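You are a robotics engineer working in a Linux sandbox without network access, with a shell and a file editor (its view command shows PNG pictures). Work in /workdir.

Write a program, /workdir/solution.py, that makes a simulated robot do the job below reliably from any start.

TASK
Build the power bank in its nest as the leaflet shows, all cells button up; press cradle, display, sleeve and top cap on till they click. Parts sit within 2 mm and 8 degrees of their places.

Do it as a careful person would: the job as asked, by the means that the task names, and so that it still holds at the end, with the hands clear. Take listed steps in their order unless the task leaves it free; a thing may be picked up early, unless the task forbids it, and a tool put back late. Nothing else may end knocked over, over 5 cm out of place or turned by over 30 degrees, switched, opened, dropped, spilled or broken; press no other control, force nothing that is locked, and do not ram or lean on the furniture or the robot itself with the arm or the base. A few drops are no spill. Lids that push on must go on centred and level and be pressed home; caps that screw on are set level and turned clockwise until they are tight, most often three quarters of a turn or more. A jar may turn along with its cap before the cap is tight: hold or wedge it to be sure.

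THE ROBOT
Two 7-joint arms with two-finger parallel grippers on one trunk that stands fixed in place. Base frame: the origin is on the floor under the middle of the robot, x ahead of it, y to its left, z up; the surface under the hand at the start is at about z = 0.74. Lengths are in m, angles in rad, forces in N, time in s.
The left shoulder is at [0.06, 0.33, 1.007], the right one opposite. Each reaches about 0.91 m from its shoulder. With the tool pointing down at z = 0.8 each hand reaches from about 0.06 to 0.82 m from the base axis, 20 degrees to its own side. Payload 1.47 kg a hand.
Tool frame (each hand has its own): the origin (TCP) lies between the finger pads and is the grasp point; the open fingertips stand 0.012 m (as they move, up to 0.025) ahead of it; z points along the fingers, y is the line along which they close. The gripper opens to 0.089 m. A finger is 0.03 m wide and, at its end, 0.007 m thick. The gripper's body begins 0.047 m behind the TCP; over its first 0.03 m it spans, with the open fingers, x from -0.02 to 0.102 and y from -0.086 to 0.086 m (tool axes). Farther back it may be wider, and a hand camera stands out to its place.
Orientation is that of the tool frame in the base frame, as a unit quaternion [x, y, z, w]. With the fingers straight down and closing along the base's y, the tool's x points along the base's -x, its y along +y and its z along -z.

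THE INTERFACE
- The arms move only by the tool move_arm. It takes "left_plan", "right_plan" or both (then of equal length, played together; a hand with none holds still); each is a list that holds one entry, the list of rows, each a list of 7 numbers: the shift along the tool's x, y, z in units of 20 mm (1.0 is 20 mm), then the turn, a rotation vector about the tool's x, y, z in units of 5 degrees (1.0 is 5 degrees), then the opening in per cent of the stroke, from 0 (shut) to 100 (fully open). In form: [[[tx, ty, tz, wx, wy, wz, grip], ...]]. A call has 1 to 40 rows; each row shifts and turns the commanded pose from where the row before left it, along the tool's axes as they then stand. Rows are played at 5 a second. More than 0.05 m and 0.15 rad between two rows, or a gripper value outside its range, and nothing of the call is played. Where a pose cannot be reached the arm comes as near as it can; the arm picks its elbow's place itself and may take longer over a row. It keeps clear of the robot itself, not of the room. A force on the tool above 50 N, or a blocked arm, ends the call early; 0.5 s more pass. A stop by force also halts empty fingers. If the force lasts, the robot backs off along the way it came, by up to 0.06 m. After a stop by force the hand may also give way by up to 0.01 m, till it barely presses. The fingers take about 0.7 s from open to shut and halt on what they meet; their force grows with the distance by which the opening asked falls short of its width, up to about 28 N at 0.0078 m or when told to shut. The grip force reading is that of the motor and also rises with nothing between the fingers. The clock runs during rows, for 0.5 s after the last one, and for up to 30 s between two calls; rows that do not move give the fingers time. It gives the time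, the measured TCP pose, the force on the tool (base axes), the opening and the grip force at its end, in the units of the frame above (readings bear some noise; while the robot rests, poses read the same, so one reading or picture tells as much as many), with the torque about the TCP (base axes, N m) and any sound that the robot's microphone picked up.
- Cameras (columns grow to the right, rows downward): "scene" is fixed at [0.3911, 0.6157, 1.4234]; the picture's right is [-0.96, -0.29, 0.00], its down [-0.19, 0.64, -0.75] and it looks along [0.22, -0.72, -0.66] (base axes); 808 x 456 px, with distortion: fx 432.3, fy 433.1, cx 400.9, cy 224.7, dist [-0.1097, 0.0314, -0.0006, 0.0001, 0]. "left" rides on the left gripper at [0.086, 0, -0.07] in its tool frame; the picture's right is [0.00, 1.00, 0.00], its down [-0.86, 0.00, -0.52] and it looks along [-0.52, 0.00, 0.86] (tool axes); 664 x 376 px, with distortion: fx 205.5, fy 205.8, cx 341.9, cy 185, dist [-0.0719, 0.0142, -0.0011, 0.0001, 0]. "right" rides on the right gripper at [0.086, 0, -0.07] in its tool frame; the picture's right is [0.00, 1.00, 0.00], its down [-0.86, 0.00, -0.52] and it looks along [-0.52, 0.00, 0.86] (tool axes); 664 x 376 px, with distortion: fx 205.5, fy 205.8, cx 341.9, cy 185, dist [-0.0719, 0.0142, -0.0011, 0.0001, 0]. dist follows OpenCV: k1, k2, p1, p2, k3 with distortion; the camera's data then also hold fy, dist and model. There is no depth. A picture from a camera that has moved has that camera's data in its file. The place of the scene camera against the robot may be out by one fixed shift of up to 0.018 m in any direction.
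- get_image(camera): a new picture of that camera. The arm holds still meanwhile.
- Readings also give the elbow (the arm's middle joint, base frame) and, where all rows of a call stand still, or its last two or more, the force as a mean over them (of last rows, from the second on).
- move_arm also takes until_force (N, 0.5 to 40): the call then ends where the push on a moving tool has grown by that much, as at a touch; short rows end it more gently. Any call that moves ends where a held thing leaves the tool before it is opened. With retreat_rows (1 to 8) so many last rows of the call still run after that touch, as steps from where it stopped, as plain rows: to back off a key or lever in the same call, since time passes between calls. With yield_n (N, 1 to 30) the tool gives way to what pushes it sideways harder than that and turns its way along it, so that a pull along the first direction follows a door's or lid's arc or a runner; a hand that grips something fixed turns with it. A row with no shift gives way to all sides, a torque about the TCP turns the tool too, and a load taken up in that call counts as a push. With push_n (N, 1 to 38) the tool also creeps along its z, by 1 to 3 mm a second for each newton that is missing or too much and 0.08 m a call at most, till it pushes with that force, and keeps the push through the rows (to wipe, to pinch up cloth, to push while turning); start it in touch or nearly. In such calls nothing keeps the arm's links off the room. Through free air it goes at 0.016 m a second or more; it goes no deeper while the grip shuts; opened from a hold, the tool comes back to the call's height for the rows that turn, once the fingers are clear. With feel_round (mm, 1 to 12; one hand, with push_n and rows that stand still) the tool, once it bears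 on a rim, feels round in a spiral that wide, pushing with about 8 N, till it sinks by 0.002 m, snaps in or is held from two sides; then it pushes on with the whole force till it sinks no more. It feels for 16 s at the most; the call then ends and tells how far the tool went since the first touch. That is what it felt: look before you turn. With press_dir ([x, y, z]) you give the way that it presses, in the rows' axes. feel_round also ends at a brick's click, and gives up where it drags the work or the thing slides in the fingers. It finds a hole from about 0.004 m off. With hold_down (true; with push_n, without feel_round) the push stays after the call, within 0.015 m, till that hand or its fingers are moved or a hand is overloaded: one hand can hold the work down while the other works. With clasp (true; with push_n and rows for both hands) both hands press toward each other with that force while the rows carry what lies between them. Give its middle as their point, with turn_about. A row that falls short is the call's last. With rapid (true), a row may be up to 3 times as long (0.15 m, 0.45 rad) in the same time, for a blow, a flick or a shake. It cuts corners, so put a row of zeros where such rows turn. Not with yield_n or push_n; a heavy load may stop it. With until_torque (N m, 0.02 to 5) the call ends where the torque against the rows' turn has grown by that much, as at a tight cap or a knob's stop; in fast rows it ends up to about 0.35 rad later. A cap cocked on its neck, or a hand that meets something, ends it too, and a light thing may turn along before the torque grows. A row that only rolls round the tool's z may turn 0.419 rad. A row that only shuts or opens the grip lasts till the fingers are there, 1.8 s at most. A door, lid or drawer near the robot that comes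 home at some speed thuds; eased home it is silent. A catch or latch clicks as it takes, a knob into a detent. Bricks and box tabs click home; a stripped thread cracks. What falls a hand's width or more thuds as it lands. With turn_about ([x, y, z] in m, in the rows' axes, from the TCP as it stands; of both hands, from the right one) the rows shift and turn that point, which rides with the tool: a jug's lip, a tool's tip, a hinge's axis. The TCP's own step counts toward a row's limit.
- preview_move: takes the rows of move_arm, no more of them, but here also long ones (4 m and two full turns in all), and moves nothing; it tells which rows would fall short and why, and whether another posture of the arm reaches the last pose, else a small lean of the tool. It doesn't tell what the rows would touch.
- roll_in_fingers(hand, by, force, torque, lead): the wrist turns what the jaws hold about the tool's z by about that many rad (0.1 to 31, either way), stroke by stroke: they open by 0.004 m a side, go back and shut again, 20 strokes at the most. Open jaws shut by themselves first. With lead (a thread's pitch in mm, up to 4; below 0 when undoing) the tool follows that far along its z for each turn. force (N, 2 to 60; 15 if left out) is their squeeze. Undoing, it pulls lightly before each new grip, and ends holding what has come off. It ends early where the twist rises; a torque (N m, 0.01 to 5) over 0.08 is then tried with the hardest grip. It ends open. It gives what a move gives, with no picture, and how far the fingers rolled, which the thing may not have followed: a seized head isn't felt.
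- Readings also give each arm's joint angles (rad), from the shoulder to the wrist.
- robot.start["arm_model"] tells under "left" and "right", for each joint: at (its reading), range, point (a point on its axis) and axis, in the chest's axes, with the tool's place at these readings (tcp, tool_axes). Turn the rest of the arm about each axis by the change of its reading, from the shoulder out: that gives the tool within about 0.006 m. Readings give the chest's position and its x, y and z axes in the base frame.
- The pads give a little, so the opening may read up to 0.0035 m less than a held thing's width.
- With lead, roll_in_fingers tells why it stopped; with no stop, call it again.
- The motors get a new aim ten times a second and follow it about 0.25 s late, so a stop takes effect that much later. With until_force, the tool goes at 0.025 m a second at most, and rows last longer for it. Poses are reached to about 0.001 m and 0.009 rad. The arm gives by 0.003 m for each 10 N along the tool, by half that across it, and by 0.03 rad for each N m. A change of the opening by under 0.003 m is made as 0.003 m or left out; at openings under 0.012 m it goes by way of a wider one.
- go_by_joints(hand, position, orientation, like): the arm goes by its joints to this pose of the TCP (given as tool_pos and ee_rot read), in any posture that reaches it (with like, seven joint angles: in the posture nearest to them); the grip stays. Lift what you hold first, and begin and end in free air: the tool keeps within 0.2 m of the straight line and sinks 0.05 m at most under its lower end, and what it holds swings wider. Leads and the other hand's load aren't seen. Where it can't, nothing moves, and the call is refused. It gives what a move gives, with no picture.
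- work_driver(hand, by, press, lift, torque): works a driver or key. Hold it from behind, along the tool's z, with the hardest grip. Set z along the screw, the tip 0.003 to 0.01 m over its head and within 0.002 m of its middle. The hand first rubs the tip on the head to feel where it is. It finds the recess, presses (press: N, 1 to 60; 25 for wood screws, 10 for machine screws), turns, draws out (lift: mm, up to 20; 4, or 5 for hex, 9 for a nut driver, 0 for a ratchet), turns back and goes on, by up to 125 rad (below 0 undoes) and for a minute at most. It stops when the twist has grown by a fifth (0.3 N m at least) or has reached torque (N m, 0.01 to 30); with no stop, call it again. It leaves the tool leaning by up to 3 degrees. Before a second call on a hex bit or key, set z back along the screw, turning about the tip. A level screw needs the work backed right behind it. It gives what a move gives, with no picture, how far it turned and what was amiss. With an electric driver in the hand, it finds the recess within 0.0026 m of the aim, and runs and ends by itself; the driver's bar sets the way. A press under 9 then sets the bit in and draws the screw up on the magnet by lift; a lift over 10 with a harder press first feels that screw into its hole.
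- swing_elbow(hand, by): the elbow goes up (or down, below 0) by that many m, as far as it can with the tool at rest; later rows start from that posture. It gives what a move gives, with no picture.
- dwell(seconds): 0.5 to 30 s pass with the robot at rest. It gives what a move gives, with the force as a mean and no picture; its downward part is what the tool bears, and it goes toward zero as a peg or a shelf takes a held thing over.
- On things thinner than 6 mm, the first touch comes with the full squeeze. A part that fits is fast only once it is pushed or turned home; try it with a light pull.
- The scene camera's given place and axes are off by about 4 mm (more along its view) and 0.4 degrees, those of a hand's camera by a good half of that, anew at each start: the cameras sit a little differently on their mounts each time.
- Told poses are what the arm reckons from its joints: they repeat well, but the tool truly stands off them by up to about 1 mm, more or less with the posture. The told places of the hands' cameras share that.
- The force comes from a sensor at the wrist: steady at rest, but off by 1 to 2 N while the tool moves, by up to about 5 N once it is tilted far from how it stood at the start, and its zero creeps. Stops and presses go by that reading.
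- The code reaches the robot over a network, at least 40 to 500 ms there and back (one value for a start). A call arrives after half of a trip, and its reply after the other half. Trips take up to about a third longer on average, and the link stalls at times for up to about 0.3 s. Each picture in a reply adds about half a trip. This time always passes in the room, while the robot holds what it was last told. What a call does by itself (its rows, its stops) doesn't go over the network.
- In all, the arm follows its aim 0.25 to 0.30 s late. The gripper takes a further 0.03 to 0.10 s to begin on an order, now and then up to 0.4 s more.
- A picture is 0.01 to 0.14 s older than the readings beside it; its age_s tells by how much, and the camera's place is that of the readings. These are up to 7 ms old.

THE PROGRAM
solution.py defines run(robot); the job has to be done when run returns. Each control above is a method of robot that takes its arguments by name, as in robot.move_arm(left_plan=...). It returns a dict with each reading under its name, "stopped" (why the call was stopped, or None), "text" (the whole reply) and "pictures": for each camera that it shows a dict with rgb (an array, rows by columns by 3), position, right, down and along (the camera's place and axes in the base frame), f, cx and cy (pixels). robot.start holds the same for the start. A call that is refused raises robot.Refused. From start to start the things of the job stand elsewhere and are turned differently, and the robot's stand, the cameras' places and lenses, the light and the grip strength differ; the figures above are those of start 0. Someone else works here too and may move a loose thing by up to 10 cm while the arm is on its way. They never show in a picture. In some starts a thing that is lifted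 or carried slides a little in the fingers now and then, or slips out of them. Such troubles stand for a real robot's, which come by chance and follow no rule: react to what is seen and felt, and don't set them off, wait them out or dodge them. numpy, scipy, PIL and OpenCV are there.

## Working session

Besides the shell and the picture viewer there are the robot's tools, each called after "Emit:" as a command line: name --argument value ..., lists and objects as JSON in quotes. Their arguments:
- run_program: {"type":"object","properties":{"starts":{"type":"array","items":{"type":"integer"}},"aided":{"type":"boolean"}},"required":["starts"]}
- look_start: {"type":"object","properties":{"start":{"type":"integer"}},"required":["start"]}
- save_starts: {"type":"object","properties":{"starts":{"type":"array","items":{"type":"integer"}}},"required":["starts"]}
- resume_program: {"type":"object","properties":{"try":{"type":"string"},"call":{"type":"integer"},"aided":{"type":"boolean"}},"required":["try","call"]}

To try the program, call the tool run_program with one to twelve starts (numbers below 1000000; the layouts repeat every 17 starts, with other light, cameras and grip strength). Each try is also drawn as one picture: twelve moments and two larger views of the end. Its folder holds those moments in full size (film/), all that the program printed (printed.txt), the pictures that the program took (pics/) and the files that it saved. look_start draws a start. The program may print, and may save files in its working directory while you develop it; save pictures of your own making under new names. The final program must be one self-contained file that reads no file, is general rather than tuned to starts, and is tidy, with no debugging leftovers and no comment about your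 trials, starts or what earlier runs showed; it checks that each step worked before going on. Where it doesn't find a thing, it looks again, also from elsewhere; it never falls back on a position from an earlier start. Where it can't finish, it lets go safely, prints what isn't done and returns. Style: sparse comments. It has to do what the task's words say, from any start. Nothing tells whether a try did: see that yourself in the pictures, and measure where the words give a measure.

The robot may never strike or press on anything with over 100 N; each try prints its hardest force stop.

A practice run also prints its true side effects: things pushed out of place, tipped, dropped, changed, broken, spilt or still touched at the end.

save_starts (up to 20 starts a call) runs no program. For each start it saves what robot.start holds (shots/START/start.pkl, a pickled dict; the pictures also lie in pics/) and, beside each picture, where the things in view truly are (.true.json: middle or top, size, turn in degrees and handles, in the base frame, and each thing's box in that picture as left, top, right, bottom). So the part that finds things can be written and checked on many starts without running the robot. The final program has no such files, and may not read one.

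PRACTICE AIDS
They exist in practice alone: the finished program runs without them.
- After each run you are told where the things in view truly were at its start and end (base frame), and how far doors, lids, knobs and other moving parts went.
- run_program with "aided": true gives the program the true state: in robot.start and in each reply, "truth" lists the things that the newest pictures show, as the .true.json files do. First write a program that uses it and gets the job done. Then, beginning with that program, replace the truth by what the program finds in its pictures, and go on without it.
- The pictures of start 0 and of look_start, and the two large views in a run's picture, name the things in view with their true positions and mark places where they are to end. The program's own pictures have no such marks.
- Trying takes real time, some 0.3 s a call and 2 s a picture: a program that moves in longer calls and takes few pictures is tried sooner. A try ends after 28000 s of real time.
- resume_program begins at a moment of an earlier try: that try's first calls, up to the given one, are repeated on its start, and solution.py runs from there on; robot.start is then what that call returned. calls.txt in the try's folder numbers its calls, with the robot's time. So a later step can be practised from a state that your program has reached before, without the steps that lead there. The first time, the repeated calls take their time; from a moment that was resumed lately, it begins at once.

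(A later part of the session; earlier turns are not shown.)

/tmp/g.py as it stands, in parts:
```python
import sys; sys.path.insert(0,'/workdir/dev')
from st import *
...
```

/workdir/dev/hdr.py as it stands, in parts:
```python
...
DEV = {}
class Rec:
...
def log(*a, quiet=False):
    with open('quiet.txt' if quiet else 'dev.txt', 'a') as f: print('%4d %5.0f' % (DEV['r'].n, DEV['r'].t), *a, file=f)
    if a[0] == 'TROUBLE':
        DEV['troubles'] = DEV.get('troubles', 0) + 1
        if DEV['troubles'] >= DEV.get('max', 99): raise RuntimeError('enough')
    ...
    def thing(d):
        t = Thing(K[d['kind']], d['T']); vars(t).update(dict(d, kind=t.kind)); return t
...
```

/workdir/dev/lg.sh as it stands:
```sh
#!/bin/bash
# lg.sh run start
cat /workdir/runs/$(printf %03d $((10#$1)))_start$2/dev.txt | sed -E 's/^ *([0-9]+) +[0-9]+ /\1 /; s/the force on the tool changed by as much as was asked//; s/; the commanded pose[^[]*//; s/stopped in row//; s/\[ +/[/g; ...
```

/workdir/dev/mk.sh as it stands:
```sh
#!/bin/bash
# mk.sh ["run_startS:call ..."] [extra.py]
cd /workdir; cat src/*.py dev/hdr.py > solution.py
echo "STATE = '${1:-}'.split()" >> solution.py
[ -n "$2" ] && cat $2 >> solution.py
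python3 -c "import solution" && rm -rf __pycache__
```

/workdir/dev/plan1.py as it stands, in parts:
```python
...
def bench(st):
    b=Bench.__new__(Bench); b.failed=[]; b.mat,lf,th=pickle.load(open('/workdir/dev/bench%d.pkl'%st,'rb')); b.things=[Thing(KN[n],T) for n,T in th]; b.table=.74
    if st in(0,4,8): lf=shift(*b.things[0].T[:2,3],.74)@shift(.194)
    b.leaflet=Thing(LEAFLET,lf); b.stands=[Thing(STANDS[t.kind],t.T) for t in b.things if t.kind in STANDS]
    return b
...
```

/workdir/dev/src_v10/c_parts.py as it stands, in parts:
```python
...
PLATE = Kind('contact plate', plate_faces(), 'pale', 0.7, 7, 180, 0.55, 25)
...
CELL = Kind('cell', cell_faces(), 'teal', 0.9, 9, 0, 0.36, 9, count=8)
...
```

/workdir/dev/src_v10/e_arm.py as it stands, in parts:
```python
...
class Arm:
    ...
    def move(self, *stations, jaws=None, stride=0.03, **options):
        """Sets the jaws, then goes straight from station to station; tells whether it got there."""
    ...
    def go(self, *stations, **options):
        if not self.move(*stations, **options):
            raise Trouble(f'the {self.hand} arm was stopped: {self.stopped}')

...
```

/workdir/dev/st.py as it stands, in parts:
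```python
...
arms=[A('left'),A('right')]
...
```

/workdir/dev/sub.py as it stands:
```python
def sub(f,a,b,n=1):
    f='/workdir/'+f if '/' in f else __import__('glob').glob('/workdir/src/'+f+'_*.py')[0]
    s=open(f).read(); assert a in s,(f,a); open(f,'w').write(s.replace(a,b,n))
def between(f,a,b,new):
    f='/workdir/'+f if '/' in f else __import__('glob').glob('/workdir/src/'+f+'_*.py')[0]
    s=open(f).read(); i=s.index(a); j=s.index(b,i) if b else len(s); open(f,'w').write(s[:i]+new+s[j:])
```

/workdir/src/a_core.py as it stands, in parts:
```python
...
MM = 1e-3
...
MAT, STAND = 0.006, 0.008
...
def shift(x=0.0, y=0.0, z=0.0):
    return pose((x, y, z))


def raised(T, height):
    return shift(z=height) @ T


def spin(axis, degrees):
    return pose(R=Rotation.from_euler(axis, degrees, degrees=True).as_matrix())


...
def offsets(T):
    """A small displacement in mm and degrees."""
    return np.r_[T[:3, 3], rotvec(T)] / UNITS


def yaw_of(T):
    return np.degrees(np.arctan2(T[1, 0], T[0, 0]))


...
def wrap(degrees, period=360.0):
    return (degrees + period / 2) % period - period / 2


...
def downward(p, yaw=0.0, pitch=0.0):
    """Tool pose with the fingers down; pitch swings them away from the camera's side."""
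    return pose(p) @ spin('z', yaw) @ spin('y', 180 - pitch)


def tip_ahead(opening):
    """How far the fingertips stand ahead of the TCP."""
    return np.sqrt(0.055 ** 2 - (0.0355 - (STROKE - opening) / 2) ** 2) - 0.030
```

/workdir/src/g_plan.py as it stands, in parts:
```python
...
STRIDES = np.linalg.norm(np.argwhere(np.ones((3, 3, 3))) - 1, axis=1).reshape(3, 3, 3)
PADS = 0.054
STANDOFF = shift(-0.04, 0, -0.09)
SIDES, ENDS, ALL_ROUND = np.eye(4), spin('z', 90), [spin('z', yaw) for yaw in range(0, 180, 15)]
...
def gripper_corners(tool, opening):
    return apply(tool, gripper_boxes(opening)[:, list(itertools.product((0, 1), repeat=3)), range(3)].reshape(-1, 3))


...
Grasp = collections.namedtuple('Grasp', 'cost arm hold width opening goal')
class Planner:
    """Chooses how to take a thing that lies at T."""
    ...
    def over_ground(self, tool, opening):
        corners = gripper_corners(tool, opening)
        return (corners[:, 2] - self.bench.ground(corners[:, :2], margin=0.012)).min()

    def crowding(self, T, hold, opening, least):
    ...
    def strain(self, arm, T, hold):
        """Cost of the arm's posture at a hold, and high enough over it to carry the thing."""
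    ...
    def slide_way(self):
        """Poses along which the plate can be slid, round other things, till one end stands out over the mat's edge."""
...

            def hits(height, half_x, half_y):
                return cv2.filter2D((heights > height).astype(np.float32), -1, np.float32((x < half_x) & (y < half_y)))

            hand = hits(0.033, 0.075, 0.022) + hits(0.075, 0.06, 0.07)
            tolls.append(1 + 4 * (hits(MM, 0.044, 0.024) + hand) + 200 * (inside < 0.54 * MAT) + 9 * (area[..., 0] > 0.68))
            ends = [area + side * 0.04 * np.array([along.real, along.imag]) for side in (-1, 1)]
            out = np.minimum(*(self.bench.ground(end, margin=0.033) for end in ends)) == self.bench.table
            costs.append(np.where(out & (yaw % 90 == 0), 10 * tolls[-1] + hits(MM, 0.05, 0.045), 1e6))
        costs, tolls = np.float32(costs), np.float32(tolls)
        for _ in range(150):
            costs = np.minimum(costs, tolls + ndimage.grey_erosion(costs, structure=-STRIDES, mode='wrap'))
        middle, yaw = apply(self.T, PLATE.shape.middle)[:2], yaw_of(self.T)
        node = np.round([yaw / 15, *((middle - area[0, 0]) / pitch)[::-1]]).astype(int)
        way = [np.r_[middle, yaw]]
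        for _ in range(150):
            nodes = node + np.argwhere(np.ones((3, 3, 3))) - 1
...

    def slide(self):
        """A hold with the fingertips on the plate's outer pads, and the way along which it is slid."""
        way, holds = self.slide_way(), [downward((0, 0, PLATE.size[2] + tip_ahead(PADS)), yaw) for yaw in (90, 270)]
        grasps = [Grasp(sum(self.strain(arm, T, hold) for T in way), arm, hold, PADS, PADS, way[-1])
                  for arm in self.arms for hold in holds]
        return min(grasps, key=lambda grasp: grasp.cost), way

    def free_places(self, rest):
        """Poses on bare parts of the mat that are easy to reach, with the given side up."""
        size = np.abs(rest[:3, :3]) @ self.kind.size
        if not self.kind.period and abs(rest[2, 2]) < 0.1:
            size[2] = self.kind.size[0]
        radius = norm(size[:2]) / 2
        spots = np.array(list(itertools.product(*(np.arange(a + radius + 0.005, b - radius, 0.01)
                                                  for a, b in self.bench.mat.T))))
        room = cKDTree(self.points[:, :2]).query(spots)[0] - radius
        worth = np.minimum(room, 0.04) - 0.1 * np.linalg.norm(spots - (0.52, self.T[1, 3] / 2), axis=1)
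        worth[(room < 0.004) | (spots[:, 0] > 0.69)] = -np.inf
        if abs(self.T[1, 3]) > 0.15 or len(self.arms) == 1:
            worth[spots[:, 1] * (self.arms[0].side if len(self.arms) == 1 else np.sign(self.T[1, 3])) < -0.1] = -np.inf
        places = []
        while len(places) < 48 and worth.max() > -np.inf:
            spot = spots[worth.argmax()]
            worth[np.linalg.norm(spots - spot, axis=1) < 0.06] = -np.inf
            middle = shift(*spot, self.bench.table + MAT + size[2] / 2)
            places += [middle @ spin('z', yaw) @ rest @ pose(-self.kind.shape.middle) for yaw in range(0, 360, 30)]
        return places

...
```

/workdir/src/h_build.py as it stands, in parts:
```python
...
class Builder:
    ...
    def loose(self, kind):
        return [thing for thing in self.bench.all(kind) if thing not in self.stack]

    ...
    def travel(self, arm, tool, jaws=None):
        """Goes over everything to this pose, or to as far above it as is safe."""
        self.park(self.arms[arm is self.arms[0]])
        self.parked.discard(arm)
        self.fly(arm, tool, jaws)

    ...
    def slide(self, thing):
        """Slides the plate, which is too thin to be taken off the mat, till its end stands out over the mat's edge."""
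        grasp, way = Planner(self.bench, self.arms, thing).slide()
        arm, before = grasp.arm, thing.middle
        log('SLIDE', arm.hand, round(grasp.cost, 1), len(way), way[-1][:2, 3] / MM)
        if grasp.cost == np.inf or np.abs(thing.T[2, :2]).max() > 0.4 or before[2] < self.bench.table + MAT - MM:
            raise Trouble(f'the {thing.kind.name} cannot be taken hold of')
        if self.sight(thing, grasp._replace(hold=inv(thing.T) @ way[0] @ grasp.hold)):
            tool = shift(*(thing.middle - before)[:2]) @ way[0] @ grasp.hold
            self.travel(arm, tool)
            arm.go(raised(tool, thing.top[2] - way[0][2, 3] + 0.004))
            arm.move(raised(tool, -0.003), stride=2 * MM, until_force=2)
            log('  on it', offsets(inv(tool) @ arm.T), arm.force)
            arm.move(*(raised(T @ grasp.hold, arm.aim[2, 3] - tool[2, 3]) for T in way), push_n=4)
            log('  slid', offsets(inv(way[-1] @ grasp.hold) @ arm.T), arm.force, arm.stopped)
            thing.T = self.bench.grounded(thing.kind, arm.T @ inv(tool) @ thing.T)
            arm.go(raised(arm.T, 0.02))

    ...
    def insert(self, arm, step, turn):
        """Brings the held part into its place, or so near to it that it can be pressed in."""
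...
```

```bash
cd /workdir; ls runs | grep start82; for r in $(ls runs | grep start82 | cut -c1-3); do echo "-- $r"; [ $r != 033 -a $r != 047 ] && W=170 dev/lg.sh $((10#$r)) 82 | head -40; done; cat dev/exp7.py dev/exp8.py
```

```text
033_start82
034_start82
035_start82
047_start82
-- 033
-- 034
99 sight contact plate 0.69 [0.18 -0.09 0.59 -2.79 0.31 -0.] [527.64 62.45 750.21] 3.5 2
101 near 0.50872934 [0.08 1.02 -0.06 -0.53 0.5 -0.83]
103 touch [-0.37 0.13 -0.81 -0.06 -0.19 -0.03] [-0.2 0.2 0.4] 0.034
106 shut 0 1.5 [-0.46 0.02 -1.11 -0.06 -0.19 -0.03] [0.2 -0.3 0.9] 0.028
107 lifted [0. -0.2 -0.3] 0.028 
114 sight contact plate 0.68 [-0.23 -0.84 -0.76 0.65 0.09 1.04] [527.8 62.55 749.39] 2.9 2
116 near 0.483496 [1.03 1.47 0.36 -0.63 0.35 -1.14]
118 touch [0.18 -0.18 -1.14 0.27 0.05 -0.01] [-0.1 0.4 0.5] 0.034
119 pressed [-0.14 -0.35 -0.95 0.26 -0.06 -0.01] [-1.3 1. 3.6]
122 shut 3 1.5 [-0.81 -1.31 -1.03 0.15 0.06 -0.01] [-0.1 -0.7 2.7] 0.028
123 lifted [-0.2 0. -0.4] 0.028 
130 sight contact plate 0.7 [0.96 -1.84 0.83 1.28 -0.85 -0.] [527.34 60.68 750.69] 3.2 2
132 near 0.50519943 [-0.16 0.44 0.03 0.54 0.18 -0.14]
134 touch [0.51 -0.35 0.32 -0.12 0.14 0.01] [0. 0.1 0.5] 0.034
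135 pressed [0.18 -0.82 0.44 -0.01 0.02 -0.1] [-3.5 1.6 8.9]
138 shut 8 3 [-0.98 -1.54 0.27 0.2 -0.44 0.14] [-1.8 1.1 9.8] 0.0272
139 lifted [-0.1 0.2 -0.2] 0.026 
146 sight contact plate 0.71 [0.53 -0.95 -0.27 -1.01 -0.11 -0.04] [526.82 60.34 750.47] 3.2 2
148 near 0.48736435 [0.34 0.39 0.2 1.06 -0.01 0.27]
150 touch [0.35 -0.76 0.41 -0.03 -0.16 0.24] [-0.2 -0.2 0.5] 0.034
151 pressed [0.02 -1.13 0.63 -0.03 -0.27 0.24] [-3.6 1.9 9.1]
155 shut 8 9 [-1.73 -1.92 -1.44 0.2 -0.17 0.01] [-3.7 1.6 13.5] 0.0208
156 lifted [0. 0.1 0.] 0.0204 
162 END cpu 2
-- 035
99 sight contact plate 0.7 [0.34 -0.29 0.53 -2.67 0.4 0.] [527.43 62.29 750.16] 3.4 2
101 touch [-0.1 0.04 -0.37] 774.6977133163274 [0. 0.4 0.5] 0.034
102 pressed [-0.21 -0.05 -0.27] [0.1 0.4 2.4]
104 shut 2 3 [-0.47 0. -1.38] [-0.1 0.5 3.8] 0.0256 3.0
106 lifted [-0.5 0.2 -0.3] 0.0268 0.1 
111 touch [0.49 -0.09 -0.15] 774.4977133163275 [-0.1 0.1 0.2] 0.0336
112 pressed [0.29 -0.18 -0.15] [-0.1 0.1 0.5]
114 shut 2 3.7 [0.03 -0.36 -2.05] [-0.2 0.8 2.9] 0.0244 0.9
115 lifted [-0.1 0. 0.2] 0.0236 0.0 
124 sight contact plate 0.69 [-0.08 0.07 -0.43 0.29 0.15 -0.13] [527.48 62.35 749.73] 3.1 2
126 touch [-0.38 -0.17 -0.79] 774.6977133163274 [-0.2 -0.2 0.4] 0.034
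127 pressed [-0.58 -0.15 -0.69] [0.2 -0.4 2.7]
130 shut 2 4.4 [-0.57 -0.41 -1.78] [-2.1 -0.6 5.3] 0.0252 0.4
131 lifted [-0.2 -0.2 -0.1] 0.0248 0.0 
136 touch [-0.39 -0.37 -0.78] 774.6977133163274 [-0.4 0. 0.8] 0.034
137 pressed [-0.38 -0.27 -0.78] [-0.1 -0.1 0.9]
139 shut 2 5.1 [-0.66 -0.43 -2.28] [-0.2 -0.1 3.2] 0.024 0.1
140 lifted [0.1 -0.1 -0.1] 0.024 0.0 
149 sight contact plate 0.69 [-0.89 -0.11 -0.1 -0.04 0.3 -0.2] [527.42 63.22 749.59] 2.9 2
151 touch [0.47 -0.38 -1.1] 774.8977133163273 [-0.1 -0.1 0.1] 0.034
152 pressed [0.26 -0.46 -0.9] [-1.2 0.7 2.5]
154 shut 2 6 [-0.25 -1.1 -2.48] [-0.2 -0.5 3.4] 0.0232 0.1
155 lifted [-0.2 -0.1 0.] 0.0232 0.0 
160 touch [0.62 0.52 -1.03] 774.7977133163274 [0. 0. 0.7] 0.034
161 pressed [0.42 0.54 -0.84] [0.2 0.1 2.5]
163 shut 2 7 [0.06 -0.91 -2.38] [-1. -0.9 4.3] 0.0224 0.1
164 lifted [-0.4 0.2 -0.1] 0.022 0.0 
173 sight contact plate 0.7 [-0.94 0.02 0.38 0.04 -0.14 -0.34] [527.5 64.18 749.93] 3.0 2
175 touch [0.43 -0.27 -0.67] 774.7977133163274 [-0.2 0.3 0.4] 0.034
176 pressed [-1.88 -1.7 -0.24] [-5.5 3.2 17.1]
178 shut 15 4.4 [-3.35 -1.42 -0.59] [-3.2 2.9 15.9] 0.0268 16.7
180 lifted [-0.3 0.3 -0.2] 0.0244 0.0 
185 touch [-0.18 1.08 -0.54] 774.5977133163274 [0. 0.1 0.5] 0.0344
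186 pressed [-2.2 -0.47 -0.11] [-5.7 3.3 17.2]
188 shut 15 6 [-3.14 -1.23 -0.59] [-2.3 1.9 15.5] 0.0268 16.5
190 lifted [-0.3 0.1 0.1] 0.0228 0.1 
196 END cpu 1
-- 047
def build(self):
    arm = self.arms[0]; plate, = self.loose(PLATE); last = {}
    rd = arm.read
    def read(r): last.update(r); rd(r)
    arm.read = read
    for i, (press, squeeze) in enumerate(((2, 3), (2, 3.7), (2, 4.4), (2, 5.1), (2, 6), (2, 7), (15, 4.4), (15, 6))):
        holds_ = [ENDS @ downward((0, 0, 1.55 * MM + tip_ahead(0.0338)), yaw) for yaw in (0, 180)]
        hold = min(holds_, key=lambda h: (plate.T @ h)[0, 0])
        g = Grasp(0, arm, hold, 0.0291, 0.0338, None)
        if i % 2 == 0: self.sight(plate, g)
        tool = plate.T @ hold
        arm.go(raised(tool, 0.03), raised(tool, 0.005))
        arm.move(raised(tool, -0.004), stride=0.0007, until_force=1.5)
        log('touch', offsets(inv(tool) @ arm.T)[:3], arm.T[2, 3] / MM, arm.force, arm.opening)
        arm.play([arm.aim] * 8, push_n=press); log('pressed', offsets(inv(tool) @ arm.T)[:3], arm.force)
        arm.move(jaws=0.0291 - squeeze * MM); arm.move(arm.aim)
        log('shut', press, squeeze, offsets(inv(tool) @ arm.T)[:3], arm.force, arm.opening, last['left_grip_force'])
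        arm.move(raised(tool, 0.008), stride=0.002); log('lifted', arm.force, arm.opening, last['left_grip_force'], arm.stopped)
        arm.look()
        arm.move(raised(tool, 0.0005), stride=0.002); arm.move(raised(tool, 0.03), jaws=0.0338)
Builder.build = build
def build(self):
    if not self.stack: self.get_ready(); log.save(self)
    L, R = self.arms; rack, = self.bench.all(RACK)
    cell = min(self.bench.all(CELL), key=lambda t: norm(t.middle[:2] - (0.673, -0.21)))
    T0 = downward(cell.top + (tip_ahead(0.018) - 0.03) * UP, 180)
    def tell(what, pic=False):
        x = ''
        if pic:
            tr = DEV['r'].get_image(camera='right')['truth']
            x = min(((t['centre'], t['tilt'], t['yaw']) for t in tr if 'lithium' in t['name']), key=lambda t: norm(np.array(t[0]) - R.T[:3, 3]))
        log(what, (R.T - T0)[:3, 3] / MM, np.degrees(rotvec(R.T @ inv(T0))).round(1), R.force, R.torque, round(R.opening / MM, 1), 'L', L.force, R.stopped[:40], x)
    self.travel(R, T0, 0.03); R.go(T0, stride=0.005); R.move(jaws=0); tell('start', True)
    P = pose(max((apply(rack.T, (i * 0.0622, j * 0.0227, 0.02)) for i, j in CORNERS), key=lambda p: p[1] - p[0])) @ spin('x', -15) @ downward((0, 0.012, tip_ahead(0)), 180)
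    self.parked.discard(L); self.fly(L, P, 0.0); L.move(raised(P, -0.02), stride=0.004, until_force=4); log('left', offsets(inv(P) @ L.T), L.force, L.stopped)
    L.play([L.aim] * 10, push_n=38, hold_down=True, press_dir=(-L.aim[2, :3]).tolist()); tell('held', True)
    for i in range(9):
        R.move(raised(R.aim, 0.002), raised(R.aim, 0.002)); tell('pull', i % 4 == 0)
    R.read(DEV['r'].dwell(seconds=20)); tell('dwelt', True)
    R.move(T0, jaws=0.03); R.move(jaws=0)
    for a in (15, 30, 0, -30, 0):
        R.move(T0 @ spin('z', a)); tell('twist', a in (30, -30))
    T0 = raised(T0, 0.023); R.move(T0, jaws=0.03); R.move(jaws=0)
    for i in range(12):
        R.move(shift(y=-0.002) @ R.aim, shift(y=-0.002) @ R.aim); tell('push', i % 2 == 1)
        if norm(R.force) > 42: break
    tell('end', True); R.move(T0); R.move(raised(T0, 0.04), jaws=0.04); L.move(raised(L.T, 0.05)); tell('after', True)
_read = Arm.read
def read(self, r): _read(self, r); self.torque = np.array(r[self.hand + '_ft_torque'])
Arm.read = read
Builder.build = build
```

```bash
cd /workdir; python3 - <<'E'
import sys; sys.path.insert(0,'/workdir/dev')
from sub import *
sub('g','PADS = 0.054\n','')
between('g','    def slide(self):','    def free_places','''    def slide(self):
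        """A hold with the fingertips on the plate, round its inner pads, and the way along which it is slid."""
        way, holds = self.slide_way(), [downward((0, 0, 1.55 * MM + tip_ahead(0.0338)), yaw) for yaw in (90, 270)]
        grasps = [Grasp(sum(self.strain(arm, T, hold) for T in way), arm, hold, 0.0255, 0.0338, way[-1])
                  for arm in self.arms for hold in holds]
        return min(grasps, key=lambda grasp: grasp.cost), way

''')
between('h','''            arm.move(*(raised(T @ grasp.hold''','''            log('  slid''','''            arm.move(jaws=grasp.width)
            log('  shut', offsets(inv(tool) @ arm.T), arm.force, arm.opening)
            arm.move(*(raised(T @ grasp.hold, arm.aim[2, 3] - tool[2, 3]) for T in way), push_n=5)
''')
sub('h','''            arm.go(raised(arm.T, 0.02))''','''            arm.go(raised(arm.T, 0.02), jaws=grasp.opening)''')
sub('g','''        corners = gripper_corners(tool, opening)
        return (corners''','''        corners = gripper_corners(tool, opening)
        corners = np.linspace(corners, corners[np.arange(len(corners)) ^ 4], 7).reshape(-1, 3)
        return (corners''')
sub('g','hits(MM, 0.05, 0.045), 1e6','hits(MM, 0.055, 0.045) + hits(0.03, 0.07, 0.07), 1e6')
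E
python3 /tmp/g.py; cat > dev/exp11.py <<'E'
DEV['max'] = 3
_adv, _slide = Builder.advance, Builder.slide
def advance(self, step):
    self.bench.mat[0, 0] = 0.442
    if step.kind is CELL: raise RuntimeError('enough')
    return _adv(self, step)
def slide(self, thing):
    _slide(self, thing)
    tr = DEV['r'].get_image(camera='left' if self.arms[1] in self.parked else 'right').get('truth', [])
    log('TRUE', [(t['centre'], t['tilt'], t['yaw']) for t in tr if 'plate' in t['name']], thing.middle / MM, yaw_of(thing.T))
Builder.advance, Builder.slide = advance, slide
E
dev/mk.sh "033_start82:94" dev/exp11.py
```

```text
82 20 1.8 [ 0.448 -0.372  0.738  0.304] [0.452 0.02 ] -180.0
    True [('right', np.float64(8.0), array([32.   ,  0.   , 22.327]))]
105 9 1.7 [ 0.442 -0.372  0.738  0.302] [0.448 0.044] 0.0
    True [('left', np.float64(10.6), array([-20.221,   0.   ,  23.54 ]))]
108 15 1.7 [ 0.442 -0.274  0.738  0.402] [0.448 0.144] 0.0
    False [('left', np.float64(11.1), array([-32.095,   0.   ,  21.775]))]
110 28 1.7 [ 0.492 -0.372  0.788  0.302] [0.496 0.156] 0.0
    True [('left', np.float64(7.7), array([-32.   ,   0.   ,  22.327]))]
111 10 1.7 [ 0.442 -0.372  0.738  0.304] [0.448 0.016] 0.0
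    False [('right', np.float64(8.8), array([-32.095,   0.   ,  21.775]))]
113 25 1.7 [ 0.442 -0.372  0.738  0.302] [0.448 0.156] -180.0
    False [('left', np.float64(6.8), array([24.072,  0.   , 22.345]))]
114 12 1.7 [ 0.442 -0.322  0.738  0.352] [0.448 0.092] 0.0
    False [('left', np.float64(7.1), array([-24.072,   0.   ,  22.345]))]
115 20 1.6 [ 0.492 -0.422  0.788  0.254] [ 0.496 -0.032] 0.0
    True [('right', np.float64(7.8), array([-32.   ,   0.   ,  22.327]))]
```

Emit:
resume_program --try "033_start82" --call 94 --aided true

```text
start 82: the program ran to its end; ended at 492 s after 146 calls; force stops 0; side effects: none; picture: runs/048_start82/film.png
truly, at the start (base frame, m): contact plate middle [0.495, 0.095, 0.755], turned -90.0 degrees; lithium cell middle [0.734, 0.079, 0.778], turned -127.0 degrees; lithium cell middle [0.725, -0.051, 0.778], turned 130.0 degrees; lithium cell middle [0.58, -0.126, 0.778], turned 54.0 degrees; lithium cell middle [0.7, -0.343, 0.778], turned -163.0 degrees; lithium cell middle [0.622, -0.258, 0.778], turned -154.0 degrees; lithium cell middle [0.718, -0.104, 0.778], turned 72.0 degrees; lithium cell middle [0.636, 0.022, 0.778], turned -157.0 degrees; lithium cell middle [0.754, -0.324, 0.772], turned 111.0 degrees; cell spacer middle [0.634, -0.055, 0.756], turned 89.0 degrees; contact bar middle [0.485, 0.22, 0.758], turned -90.0 degrees; contact bar middle [0.53, 0.22, 0.758], turned -90.0 degrees; charging board middle [0.6, 0.22, 0.76], turned -90.0 degrees; power button cap middle [0.581, 0.159, 0.751], turned -46.0 degrees; cell cradle middle [0.57, 0.095, 0.76], turned -90.0 degrees; charge display middle [0.579, 0.302, 0.751], turned -42.0 degrees
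truly, at the end (base frame, m): contact plate middle [0.465, 0.016, 0.747], turned -133.0 degrees; lithium cell middle [0.734, 0.079, 0.778], turned -127.0 degrees; lithium cell middle [0.725, -0.051, 0.778], turned 130.0 degrees; lithium cell middle [0.58, -0.126, 0.778], turned 54.0 degrees; lithium cell middle [0.7, -0.343, 0.778], turned -163.0 degrees; lithium cell middle [0.622, -0.258, 0.778], turned -154.0 degrees; lithium cell middle [0.718, -0.104, 0.778], turned 72.0 degrees; lithium cell middle [0.636, 0.022, 0.778], turned -157.0 degrees; lithium cell middle [0.754, -0.324, 0.772], turned 111.0 degrees; cell spacer middle [0.634, -0.055, 0.756], turned 89.0 degrees; contact bar middle [0.485, 0.22, 0.758], turned -90.0 degrees; contact bar middle [0.53, 0.22, 0.758], turned -90.0 degrees; charging board middle [0.6, 0.22, 0.76], turned -90.0 degrees; power button cap middle [0.581, 0.159, 0.751], turned -46.0 degrees; cell cradle middle [0.575, 0.094, 0.76], turned -89.0 degrees; charge display middle [0.579, 0.302, 0.751], turned -42.0 degrees
the contact plate was missed; looking again
the contact plate was missed; looking again
the contact plate is not where it was seen; looking again
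stopped: RuntimeError('enough')
not done: contact plate, cradle, cell, cell, cell, cell, cell, cell, cell, cell, spacer, contact bar, contact bar, charging board, display, button, sleeve, top cap
```

```bash
cd /workdir; W=170 dev/lg.sh 48 82 | grep -v "^ \|^$"
```

```text
94 == STEP 0 contact plate cpu 0
94 SLIDE left 9.1 21 [448. 20.]
99 sight contact plate 0.7 [0.36 -0.19 0.33 -0.15 1.03 0.05] [527.46 62.24 749.96] 2.6 2
102 on it [-0.25 -0.24 -3.25 0. 0.11 -0.05] [0. -0.1 0.6]
103 shut [-0.34 -0.03 -3.55 0. 0.11 -0.05] [-0.1 -0.8 1.] 0.026
104 slid [-0.99 -1.62 -0.25 0.24 0.08 -0.32] [2.2 2.3 4.7] 
106 TRUE [([0.491, 0.021, 0.747], 0, -136.0)] [449.71 20.96 748.03] -179.5903852103668
106 == STEP 0 contact plate cpu 6
106 grasp left STAGE 8.8 [28.14 0. 22.36] 10 38
113 sight contact plate 0.45 [-0.73 -2.16 -0.45 -0.2 -1.76 -1.45] [450.48 23.12 747.59] 1.8 2
115 last look 0.56 [-0.93 -0.56 -0. 0.01 -0.04 -0.8]
117 gripped 29.2 [0.39 -0.06 -0.34] [-0.2 -0.1 0.8]
118 TROUBLE the contact plate was missed
153 HUNT contact plate True 0.7 [490.95 21.04 748.08] 0 [490.89 20.87 748.03] 0.0
159 HUNT cradle True 0.69 [575.28 94.57 760.33] 180 [575.24 94.54 760.28] 0.0
159 == STEP 0 contact plate cpu 40
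159 SLIDE left 5.5 12 [448. 16.]
162 sight contact plate 0.72 [-0.13 0.17 0.02 -0. 0. 0.14] [491.11 20.84 748.06] 0.0 1
165 on it [0.18 -0.12 0.15 0.04 0.11 -0.05] [0.1 0. 0.5]
166 shut [0.39 -0.34 -1.05 0.04 0.11 -0.05] [0.1 0.9 2.8] 0.0256
167 slid [-1.19 -1.22 -1.95 0.08 0.08 -0.16] [1.1 1.4 4.] 
169 TRUE [([0.465, 0.012, 0.747], 0, -130.0)] [449.25 17.16 748.03] -179.70181682944065
169 == STEP 0 contact plate cpu 44
169 grasp left STAGE 8.3 [24.07 0. 22.35] 10 38
176 sight contact plate 0.48 [-1.61 -0.58 -0.05 -0.38 0.11 3.55] [450.86 17.74 747.98] 0.4 2
178 last look 0.62 [-1.25 -0.38 -0.01 -0.01 -0.04 1.16]
178 BOTH 0.56 [-0.53 -1.05 -2.52 -0.72 -5.99 2.45]
178 AGAIN 0.63 [-0.08 -0.04 -0.06 -0. -0.04 0.08]
184 gripped 30.0 [0.59 5.45 -3.31] [-0.7 -4.4 7.7]
185 TROUBLE the contact plate was missed
220 HUNT contact plate True 0.72 [465.56 17.18 748.23] 0 [465.56 16.94 748.03] 0.0
220 == STEP 0 contact plate cpu 68
220 SLIDE left 2.4 5 [448. 16.]
225 sight contact plate 0.73 [-0.1 -0.04 -0.38 -0.5 0.64 0.08] [465.6 17.01 747.66] 0.8 2
228 on it [0.51 -0.36 0.05 -0.07 0.15 -0.29] [0. -0.1 0.6]
229 shut [0.8 0.31 -1.65 0.12 0.32 -0.18] [-0.7 -0.4 3.3] 0.0256
230 slid [0.71 -0.92 -1.85 0.24 -0.08 -0.] [1.6 0. 5.5] 
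232 TRUE [([0.465, 0.016, 0.747], 0, -133.0)] [449.02 15.33 748.03] -179.922560385917
232 == STEP 0 contact plate cpu 73
232 grasp left STAGE 8.6 [24.07 0. 22.35] 10 38
238 sight contact plate 0.34 [1.63 6.02 -0.64 0.47 -0.43 -5.7] [447.41 9.32 747.39] 0.6 2
238 TROUBLE the contact plate is not where it was seen
238 Traceback (most recent call last):
<run_path>.Trouble: the contact plate is not where it was seen
During handling of the above exception, another exception occurred:
Traceback (most recent call last):
RuntimeError: enough
240 END cpu 76
```

```bash
cd /workdir; cat > dev/exp12.py <<'E'
def build(self):
    arm = self.arms[0]; plate, = self.loose(PLATE); z0 = self.bench.table + MAT
    def truth():
        tr = DEV['r'].get_image(camera='left').get('truth', [])
        t, = [t for t in tr if 'plate' in t['name']]
        return shift(*t['centre'][:2], z0) @ spin('z', t['yaw'])
    T = plate.T
    for name, yaw, z, wide, shut, push in (('ends', 90, 0, 0.086, 0.0772, 0), ('sides', 0, 0, 0.045, 0.0366, 0), ('outer', 90, 1.55, 0.0725, 0.068, 0),
                                      ('ends wedge', 90, 0, 0.086, 0.0755, 4), ('sides wedge', 0, 0, 0.045, 0.035, 4), ('inner', 90, 1.55, 0.0338, 0.0273, 0)):
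        hold = min((downward((0, 0, z * MM + tip_ahead(shut)), yaw + k) for k in (0, 180)), key=lambda h: (T @ h)[0, 0])
        tool = T @ hold
        self.travel(arm, tool, wide); T = truth(); tool = T @ hold
        arm.go(raised(tool, 0.008)); arm.move(raised(tool, -0.005), stride=1.5 * MM, until_force=2)
        arm.move(raised(arm.aim, tip_ahead(shut) - tip_ahead(wide) + (0 if push else 0.2 * MM)), jaws=shut)
        log(name, offsets(inv(tool) @ arm.T)[:3], arm.force, round(arm.opening / MM, 1))
        T = raised(T, arm.aim[2, 3] - tool[2, 3]); along = (1, 0) if yaw else (0, 1)
        sign = np.sign(T[0, :2] @ along) * np.sign(0.475 - T[0, 3])
        turn = -45 * np.sign(wrap(yaw_of(T) + 150, 180))
        for what, D in (('along', shift(*(sign * 0.015 * np.array(along)))), ('turn', spin('z', turn)), ('back', spin('z', -turn / 2)), ('free', shift(*(0.008 * np.array(along[::-1]))))):
            T = T @ D
            arm.move(T @ hold, stride=0.003, **(dict(push_n=push) if push else {}))
            try: log('  ', what, offsets(inv(T) @ truth())[[0, 1, 5]], offsets(inv(T @ hold) @ arm.T)[:3], arm.force)
            except ValueError: log('  ', what, 'unseen')
        arm.go(raised(arm.T, 0.03), jaws=wide); T = truth(); log('  now', T[:2, 3], yaw_of(T))
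Builder.build = build
E
dev/mk.sh "048_start82:220" dev/exp12.py
```

```text
(no output)
```

Emit:
resume_program --try "048_start82" --call 220 --aided true

```text
start 82: the program ran to its end; ended at 459 s after 2 calls; force stops 0; side effects: none; picture: runs/049_start82/film.png
truly, at the start (base frame, m): contact plate middle [0.495, 0.095, 0.755], turned -90.0 degrees; lithium cell middle [0.734, 0.079, 0.778], turned -127.0 degrees; lithium cell middle [0.725, -0.051, 0.778], turned 130.0 degrees; lithium cell middle [0.58, -0.126, 0.778], turned 54.0 degrees; lithium cell middle [0.7, -0.343, 0.778], turned -163.0 degrees; lithium cell middle [0.622, -0.258, 0.778], turned -154.0 degrees; lithium cell middle [0.718, -0.104, 0.778], turned 72.0 degrees; lithium cell middle [0.636, 0.022, 0.778], turned -157.0 degrees; lithium cell middle [0.754, -0.324, 0.772], turned 111.0 degrees; cell spacer middle [0.634, -0.055, 0.756], turned 89.0 degrees; contact bar middle [0.485, 0.22, 0.758], turned -90.0 degrees; contact bar middle [0.53, 0.22, 0.758], turned -90.0 degrees; charging board middle [0.6, 0.22, 0.76], turned -90.0 degrees; power button cap middle [0.581, 0.159, 0.751], turned -46.0 degrees; cell cradle middle [0.57, 0.095, 0.76], turned -90.0 degrees; charge display middle [0.579, 0.302, 0.751], turned -42.0 degrees
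truly, at the end (base frame, m): contact plate middle [0.465, 0.017, 0.747], turned -129.0 degrees; lithium cell middle [0.734, 0.079, 0.778], turned -127.0 degrees; lithium cell middle [0.725, -0.051, 0.778], turned 130.0 degrees; lithium cell middle [0.7, -0.343, 0.778], turned -163.0 degrees; lithium cell middle [0.622, -0.258, 0.778], turned -154.0 degrees; lithium cell middle [0.718, -0.104, 0.778], turned 72.0 degrees; lithium cell middle [0.636, 0.022, 0.778], turned -157.0 degrees; lithium cell middle [0.754, -0.324, 0.772], turned 111.0 degrees; cell spacer middle [0.634, -0.055, 0.756], turned 89.0 degrees; contact bar middle [0.485, 0.22, 0.758], turned -90.0 degrees; contact bar middle [0.53, 0.22, 0.758], turned -90.0 degrees; charging board middle [0.6, 0.22, 0.76], turned -90.0 degrees; cell cradle middle [0.575, 0.094, 0.76], turned -89.0 degrees; charge display middle [0.579, 0.302, 0.751], turned -42.0 degrees; metal sleeve middle [0.455, -0.175, 0.769], turned 88.0 degrees; top cap middle [0.527, -0.23, 0.752], turned 101.0 degrees
stopped: Trouble('a pose is out of reach')
not done: contact plate, cradle, cell, cell, cell, cell, cell, cell, cell, cell, spacer, contact bar, contact bar, charging board, display, button, sleeve, top cap
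```

```bash
cd /workdir; W=170 dev/lg.sh 49 82 | grep -v "^$"
```

```text
220 Traceback (most recent call last):
 File "solution.py", line 2258, in run
 action()
 ~~~~~~^^
 File "solution.py", line 2344, in build
 self.travel(arm, tool, wide); T = truth(); tool = T @ hold
 ~~~~~~~~~~~^^^^^^^^^^^^^^^^^
 File "solution.py", line 1650, in travel
 self.fly(arm, tool, jaws)
 ~~~~~~~~^^^^^^^^^^^^^^^^^
 File "solution.py", line 1664, in fly
 raise Trouble('a pose is out of reach')
<run_path>.Trouble: a pose is out of reach
222 END cpu 1
```

```bash
cd /workdir; sed -i 's/key=lambda h: (T @ h)\[0, 0\])/key=lambda h: Planner(self.bench, self.arms, plate).strain(arm, T, h))/' dev/exp12.py; dev/mk.sh "048_start82:220" dev/exp12.py
```

```text
(no output)
```

Emit:
resume_program --try "048_start82" --call 220 --aided true

```text
start 82: the program ran to its end; ended at 586 s after 102 calls; force stops 0; side effects: none; picture: runs/050_start82/film.png
truly, at the start (base frame, m): contact plate middle [0.495, 0.095, 0.755], turned -90.0 degrees; lithium cell middle [0.734, 0.079, 0.778], turned -127.0 degrees; lithium cell middle [0.725, -0.051, 0.778], turned 130.0 degrees; lithium cell middle [0.58, -0.126, 0.778], turned 54.0 degrees; lithium cell middle [0.7, -0.343, 0.778], turned -163.0 degrees; lithium cell middle [0.622, -0.258, 0.778], turned -154.0 degrees; lithium cell middle [0.718, -0.104, 0.778], turned 72.0 degrees; lithium cell middle [0.636, 0.022, 0.778], turned -157.0 degrees; lithium cell middle [0.754, -0.324, 0.772], turned 111.0 degrees; cell spacer middle [0.634, -0.055, 0.756], turned 89.0 degrees; contact bar middle [0.485, 0.22, 0.758], turned -90.0 degrees; contact bar middle [0.53, 0.22, 0.758], turned -90.0 degrees; charging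 board middle [0.6, 0.22, 0.76], turned -90.0 degrees; power button cap middle [0.581, 0.159, 0.751], turned -46.0 degrees; cell cradle middle [0.57, 0.095, 0.76], turned -90.0 degrees; charge display middle [0.579, 0.302, 0.751], turned -42.0 degrees
truly, at the end (base frame, m): contact plate middle [0.471, 0.014, 0.747], turned -138.0 degrees; lithium cell middle [0.734, 0.079, 0.778], turned -127.0 degrees; lithium cell middle [0.725, -0.051, 0.778], turned 130.0 degrees; lithium cell middle [0.7, -0.343, 0.778], turned -163.0 degrees; lithium cell middle [0.718, -0.104, 0.778], turned 72.0 degrees; lithium cell middle [0.636, 0.022, 0.778], turned -157.0 degrees; lithium cell middle [0.754, -0.324, 0.772], turned 111.0 degrees; cell spacer middle [0.634, -0.055, 0.756], turned 89.0 degrees; contact bar middle [0.485, 0.22, 0.758], turned -90.0 degrees; contact bar middle [0.53, 0.22, 0.758], turned -90.0 degrees; charging board middle [0.6, 0.22, 0.76], turned -90.0 degrees; power button cap middle [0.581, 0.159, 0.751], turned -46.0 degrees; cell cradle middle [0.575, 0.094, 0.76], turned -89.0 degrees; charge display middle [0.579, 0.302, 0.751], turned -42.0 degrees
not done: contact plate, cradle, cell, cell, cell, cell, cell, cell, cell, cell, spacer, contact bar, contact bar, charging board, display, button, sleeve, top cap
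```

```bash
cd /workdir; W=170 dev/lg.sh 50 82 | grep -v "^$"
```

```text
226 ends [-0.14 -0.52 -1.62] [0.9 0.1 1.6] 77.2
228 along [9.37 0.59 0.] [0.23 4.92 -0.56] [-3.6 -4.4 2.8]
230 turn [3.7 2.28 9.] [-0.29 0.49 -0.06] [0.1 0.4 0.9]
232 back [3.89 2.05 -6.5] [0.32 -0.03 -0.96] [-1.1 -0.1 2.]
234 free [2.61 -4.12 -6.5] [-0.45 -0.77 -0.46] [-0.7 1.8 3.4]
236 now [0.47 0.02] -158.0
243 sides [0.39 0.17 -0.92] [-0.6 0.5 2.7] 36.8
245 along [0.22 -6.46 0.] [0.47 -0.89 -1.5] [-1.1 3.1 4.7]
247 turn [1.64 -1.06 -34.] [-1.13 0.15 -1.3] [0.5 -1.2 2.2]
249 back [1.92 -0.36 -12.5] [0.99 -0.29 -1.2] [0. 1.3 3.3]
251 free [-6.08 -0.36 -12.5] [1.43 0.41 -1.1] [1.2 1.9 3.3]
253 now [0.48 0.01] -148.0
260 outer [-0.4 0.08 -0.33] [0.3 -0.3 1.] 68.0
262 along [-1.43 0.96 0.] [0.32 -0.2 -0.78] [0.9 1.3 3.7]
264 turn [-0.41 3.04 21.] [-0.35 -0.47 -0.98] [0.6 0.6 3.2]
266 back [0.45 0.99 7.5] [0.56 0.05 -0.88] [0.5 -0.1 3.]
268 free [-0.37 -5.86 7.5] [-0.85 -0.57 -0.78] [0.1 1.8 3.6]
270 now [0.47 -0.] -163.0
275 ends wedge [0.13 -0.4 -0.29] [0.6 0. 1.3] 75.2
277 along [7.72 0.13 2.] [1.47 2.36 -1.23] [-4.2 -0.5 6.1]
279 turn [1.85 -0.54 -7.] [-1.52 -0.89 -1.53] [-1. 1.1 3.1]
281 back [1.92 0.21 13.5] [1.16 -0.31 -1.23] [0.1 -2. 3.7]
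283 free [1.92 -7.79 13.5] [-2.73 -0.42 -1.53] [-2.5 1.9 2.1]
285 now [0.48 0.] -127.00000000000001
292 sides wedge [0.21 -0.56 -1.59] [0.2 -1. 2.2] 34.8
294 along [-0.38 7.2 0.] [-0.48 -2.52 -1.47] [2.5 -2. 4.8]
296 turn [2. -0.25 33.] [1.08 0.22 -1.47] [-0.7 0.8 6.5]
298 back [1.75 -1. 10.5] [0.92 0.61 -1.47] [-1.3 -0.4 2.8]
300 free [-5.38 -1.51 10.5] [-2.42 -0.01 -1.37] [1.4 2.7 4.9]
302 now [0.46 0.01] -139.0
309 inner [0.02 -0.01 -0.07] [-0.1 0.1 0.8] 27.2
311 along [7.85 0.92 0.] [0.47 0.15 -1.32] [-1. -1.1 2.4]
313 turn [4.9 6.2 45.] [0.63 -0.34 -1.22] [-0.1 -1.6 2.7]
315 back [6.9 3.85 22.5] [0.21 -0.77 -1.32] [1. -0.5 2.9]
317 free [6.27 -2.88 23.5] [-0.84 -0.45 -1.32] [-0.6 2.3 3.9]
319 now [0.47 0.01] -138.0
322 END cpu 1
```

```bash
cd /workdir; cat > dev/exp12.py <<'E'
def build(self):
    arm = self.arms[0]; plate, = self.loose(PLATE); z0 = self.bench.table + MAT
    def truth():
        tr = DEV['r'].get_image(camera='left').get('truth', [])
        t, = [t for t in tr if 'plate' in t['name']]
        return shift(*t['centre'][:2], z0) @ spin('z', t['yaw'])
    T = plate.T
    for name, yaw, z, wide, shut, push, moves in (('sides', 0, 0, 0.045, 0.0395, 3, (0.025, 39.0, -20.0, 20.0, -0.008)), ('ends', 90, 0, 0.086, 0.080, 3, (0.03, -45.0, 45.0, -0.01)),
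              ('outer', 90, 1.55, 0.075, 0.0705, 2, (0.02, -45.0, 45.0, -0.02)), ('ends', 90, 0, 0.086, 0.080, 0, (0.01, -45.0, -45.0, 0.02))):
        hold = min((downward((0, 0, z * MM + tip_ahead(shut)), yaw + k) for k in (0, 180)), key=lambda h: Planner(self.bench, self.arms, plate).strain(arm, T, h))
        tool = T @ hold
        self.travel(arm, tool, wide); T = truth(); tool = T @ hold
        arm.go(raised(tool, 0.008)); arm.move(jaws=shut + 0.0031); arm.move(raised(tool, 0.003)); arm.move(jaws=shut); arm.move(raised(tool, -0.005), stride=1.5 * MM, until_force=2)
        log(name, offsets(inv(tool) @ arm.T)[:3], arm.force, round(arm.opening / MM, 1), T[:2, 3], yaw_of(T))
        T = raised(T, arm.aim[2, 3] - tool[2, 3]); along = np.array((1, 0) if yaw else (0, 1))
        for m in moves:
            T = T @ (spin('z', m) if abs(m) > 1 else shift(*(m * along)))
            arm.move(T @ hold, stride=0.003, **(dict(push_n=push) if push else {}))
            try: log('  ', m, offsets(inv(T) @ truth())[[0, 1, 5]], offsets(inv(T @ hold) @ arm.T)[:3], arm.force)
            except ValueError: log('  ', m, 'unseen')
        arm.go(raised(arm.T, 0.03), jaws=wide); T = truth(); log('  now', T[:2, 3], yaw_of(T))
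Builder.build = build
E
dev/mk.sh "048_start82:220" dev/exp12.py
```

```text
(no output)
```

Emit:
resume_program --try "048_start82" --call 220 --aided true

```text
start 82: the program ran to its end; ended at 551 s after 80 calls; force stops 0; side effects: none; picture: runs/051_start82/film.png
truly, at the start (base frame, m): contact plate middle [0.495, 0.095, 0.755], turned -90.0 degrees; lithium cell middle [0.734, 0.079, 0.778], turned -127.0 degrees; lithium cell middle [0.725, -0.051, 0.778], turned 130.0 degrees; lithium cell middle [0.58, -0.126, 0.778], turned 54.0 degrees; lithium cell middle [0.7, -0.343, 0.778], turned -163.0 degrees; lithium cell middle [0.622, -0.258, 0.778], turned -154.0 degrees; lithium cell middle [0.718, -0.104, 0.778], turned 72.0 degrees; lithium cell middle [0.636, 0.022, 0.778], turned -157.0 degrees; lithium cell middle [0.754, -0.324, 0.772], turned 111.0 degrees; cell spacer middle [0.634, -0.055, 0.756], turned 89.0 degrees; contact bar middle [0.485, 0.22, 0.758], turned -90.0 degrees; contact bar middle [0.53, 0.22, 0.758], turned -90.0 degrees; charging board middle [0.6, 0.22, 0.76], turned -90.0 degrees; power button cap middle [0.581, 0.159, 0.751], turned -46.0 degrees; cell cradle middle [0.57, 0.095, 0.76], turned -90.0 degrees; charge display middle [0.579, 0.302, 0.751], turned -42.0 degrees
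truly, at the end (base frame, m): contact plate middle [0.451, -0.019, 0.747], turned -158.0 degrees; lithium cell middle [0.734, 0.079, 0.778], turned -127.0 degrees; lithium cell middle [0.725, -0.051, 0.778], turned 130.0 degrees; lithium cell middle [0.58, -0.126, 0.778], turned 54.0 degrees; lithium cell middle [0.7, -0.343, 0.778], turned -163.0 degrees; lithium cell middle [0.718, -0.104, 0.778], turned 72.0 degrees; lithium cell middle [0.636, 0.022, 0.778], turned -157.0 degrees; lithium cell middle [0.754, -0.324, 0.772], turned 111.0 degrees; cell spacer middle [0.634, -0.055, 0.756], turned 89.0 degrees; contact bar middle [0.485, 0.22, 0.758], turned -90.0 degrees; contact bar middle [0.53, 0.22, 0.758], turned -90.0 degrees; charging board middle [0.6, 0.22, 0.76], turned -90.0 degrees; cell cradle middle [0.575, 0.094, 0.76], turned -89.0 degrees; charge display middle [0.579, 0.302, 0.751], turned -42.0 degrees; metal sleeve middle [0.455, -0.175, 0.769], turned 88.0 degrees
not done: contact plate, cradle, cell, cell, cell, cell, cell, cell, cell, cell, spacer, contact bar, contact bar, charging board, display, button, sleeve, top cap
```

```bash
cd /workdir; W=170 dev/lg.sh 51 82 | grep -v "^$"
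```

```text
228 sides [0.38 0.49 -0.2] [0.2 -0.3 0.3] 39.2 [0.47 0.02] -129.0
230 0.025 [0.37 -7.97 0.] [-0.07 -0.6 -2.3] [-1.8 1.8 4.1]
232 39.0 [-3.73 -6.43 -38.] [0.92 -0.21 -3.] [-0.2 1.3 2.9]
234 -20.0 [-2.25 -7.66 -18.] [-0.78 -0.15 -2.7] [-0.5 -0.9 3.8]
236 20.0 [-4.73 -6.43 -38.] [1.02 0.29 -2.8] [-0.8 2.4 5.4]
238 -0.008 [-4.73 0.57 -38.] [0.12 -0.81 -2.4] [0.9 0. 2.3]
240 now [0.48 0.01] -128.0
249 ends [-0.16 -0.24 -0.25] [0.4 0.2 0.2] 80.4 [0.48 0.01] -128.0
251 0.03 [-8.6 0.22 0.] [0.71 -1.35 -1.] [1.8 1.5 3.3]
253 -45.0 [-3.64 -1.21 25.] [-0.58 0.34 -1.2] [-0.5 1.4 2.9]
255 45.0 [-4.73 -3.1 -4.] [0.03 0.06 -1.] [1.6 -0.9 3.1]
257 -0.01 [3.86 -2.93 -4.] [0.26 0.11 -0.5] [-0.7 -1. 2.6]
259 now [0.46 -0.01] -132.0
268 outer [-0.14 0.27 0.21] [0.1 -0.1 0.8] 70.8 [0.46 -0.01] -132.0
270 0.02 [-2.98 0.52 0.] [0.26 -0.31 -0.8] [1.3 1.4 2.3]
272 -45.0 [-0.32 1.16 27.] [-0.24 -0.21 -0.2] [0.7 -0.7 2.5]
274 45.0 [-0.15 0.38 -1.] [0.11 -0.03 -0.2] [0.2 0.3 0.5]
276 -0.02 [1.34 -1.49 0.] [0.05 -0.57 -0.6] [-0.4 -0.4 1.7]
278 now [0.46 -0.01] -132.0
287 ends [0.38 -0.06 -0.25] [-0.2 0.4 0.5] 80.0 [0.46 -0.01] -132.0
289 0.01 [-6.43 0.52 0.] [0.09 -0.51 -1.1] [0.9 1.3 2.8]
291 -45.0 [-2.61 1.71 22.] [0.25 0.6 -0.8] [0. 0.9 2.8]
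293 -45.0 [-3.72 0.11 61.] [0.96 0.2 -0.] [-0.6 -0.3 1.]
295 0.02 [-20.15 0.63 64.] [-0.02 0.19 -0.8] [0.7 -0.8 2.3]
297 now [0.45 -0.02] -158.0
300 END cpu 1
```

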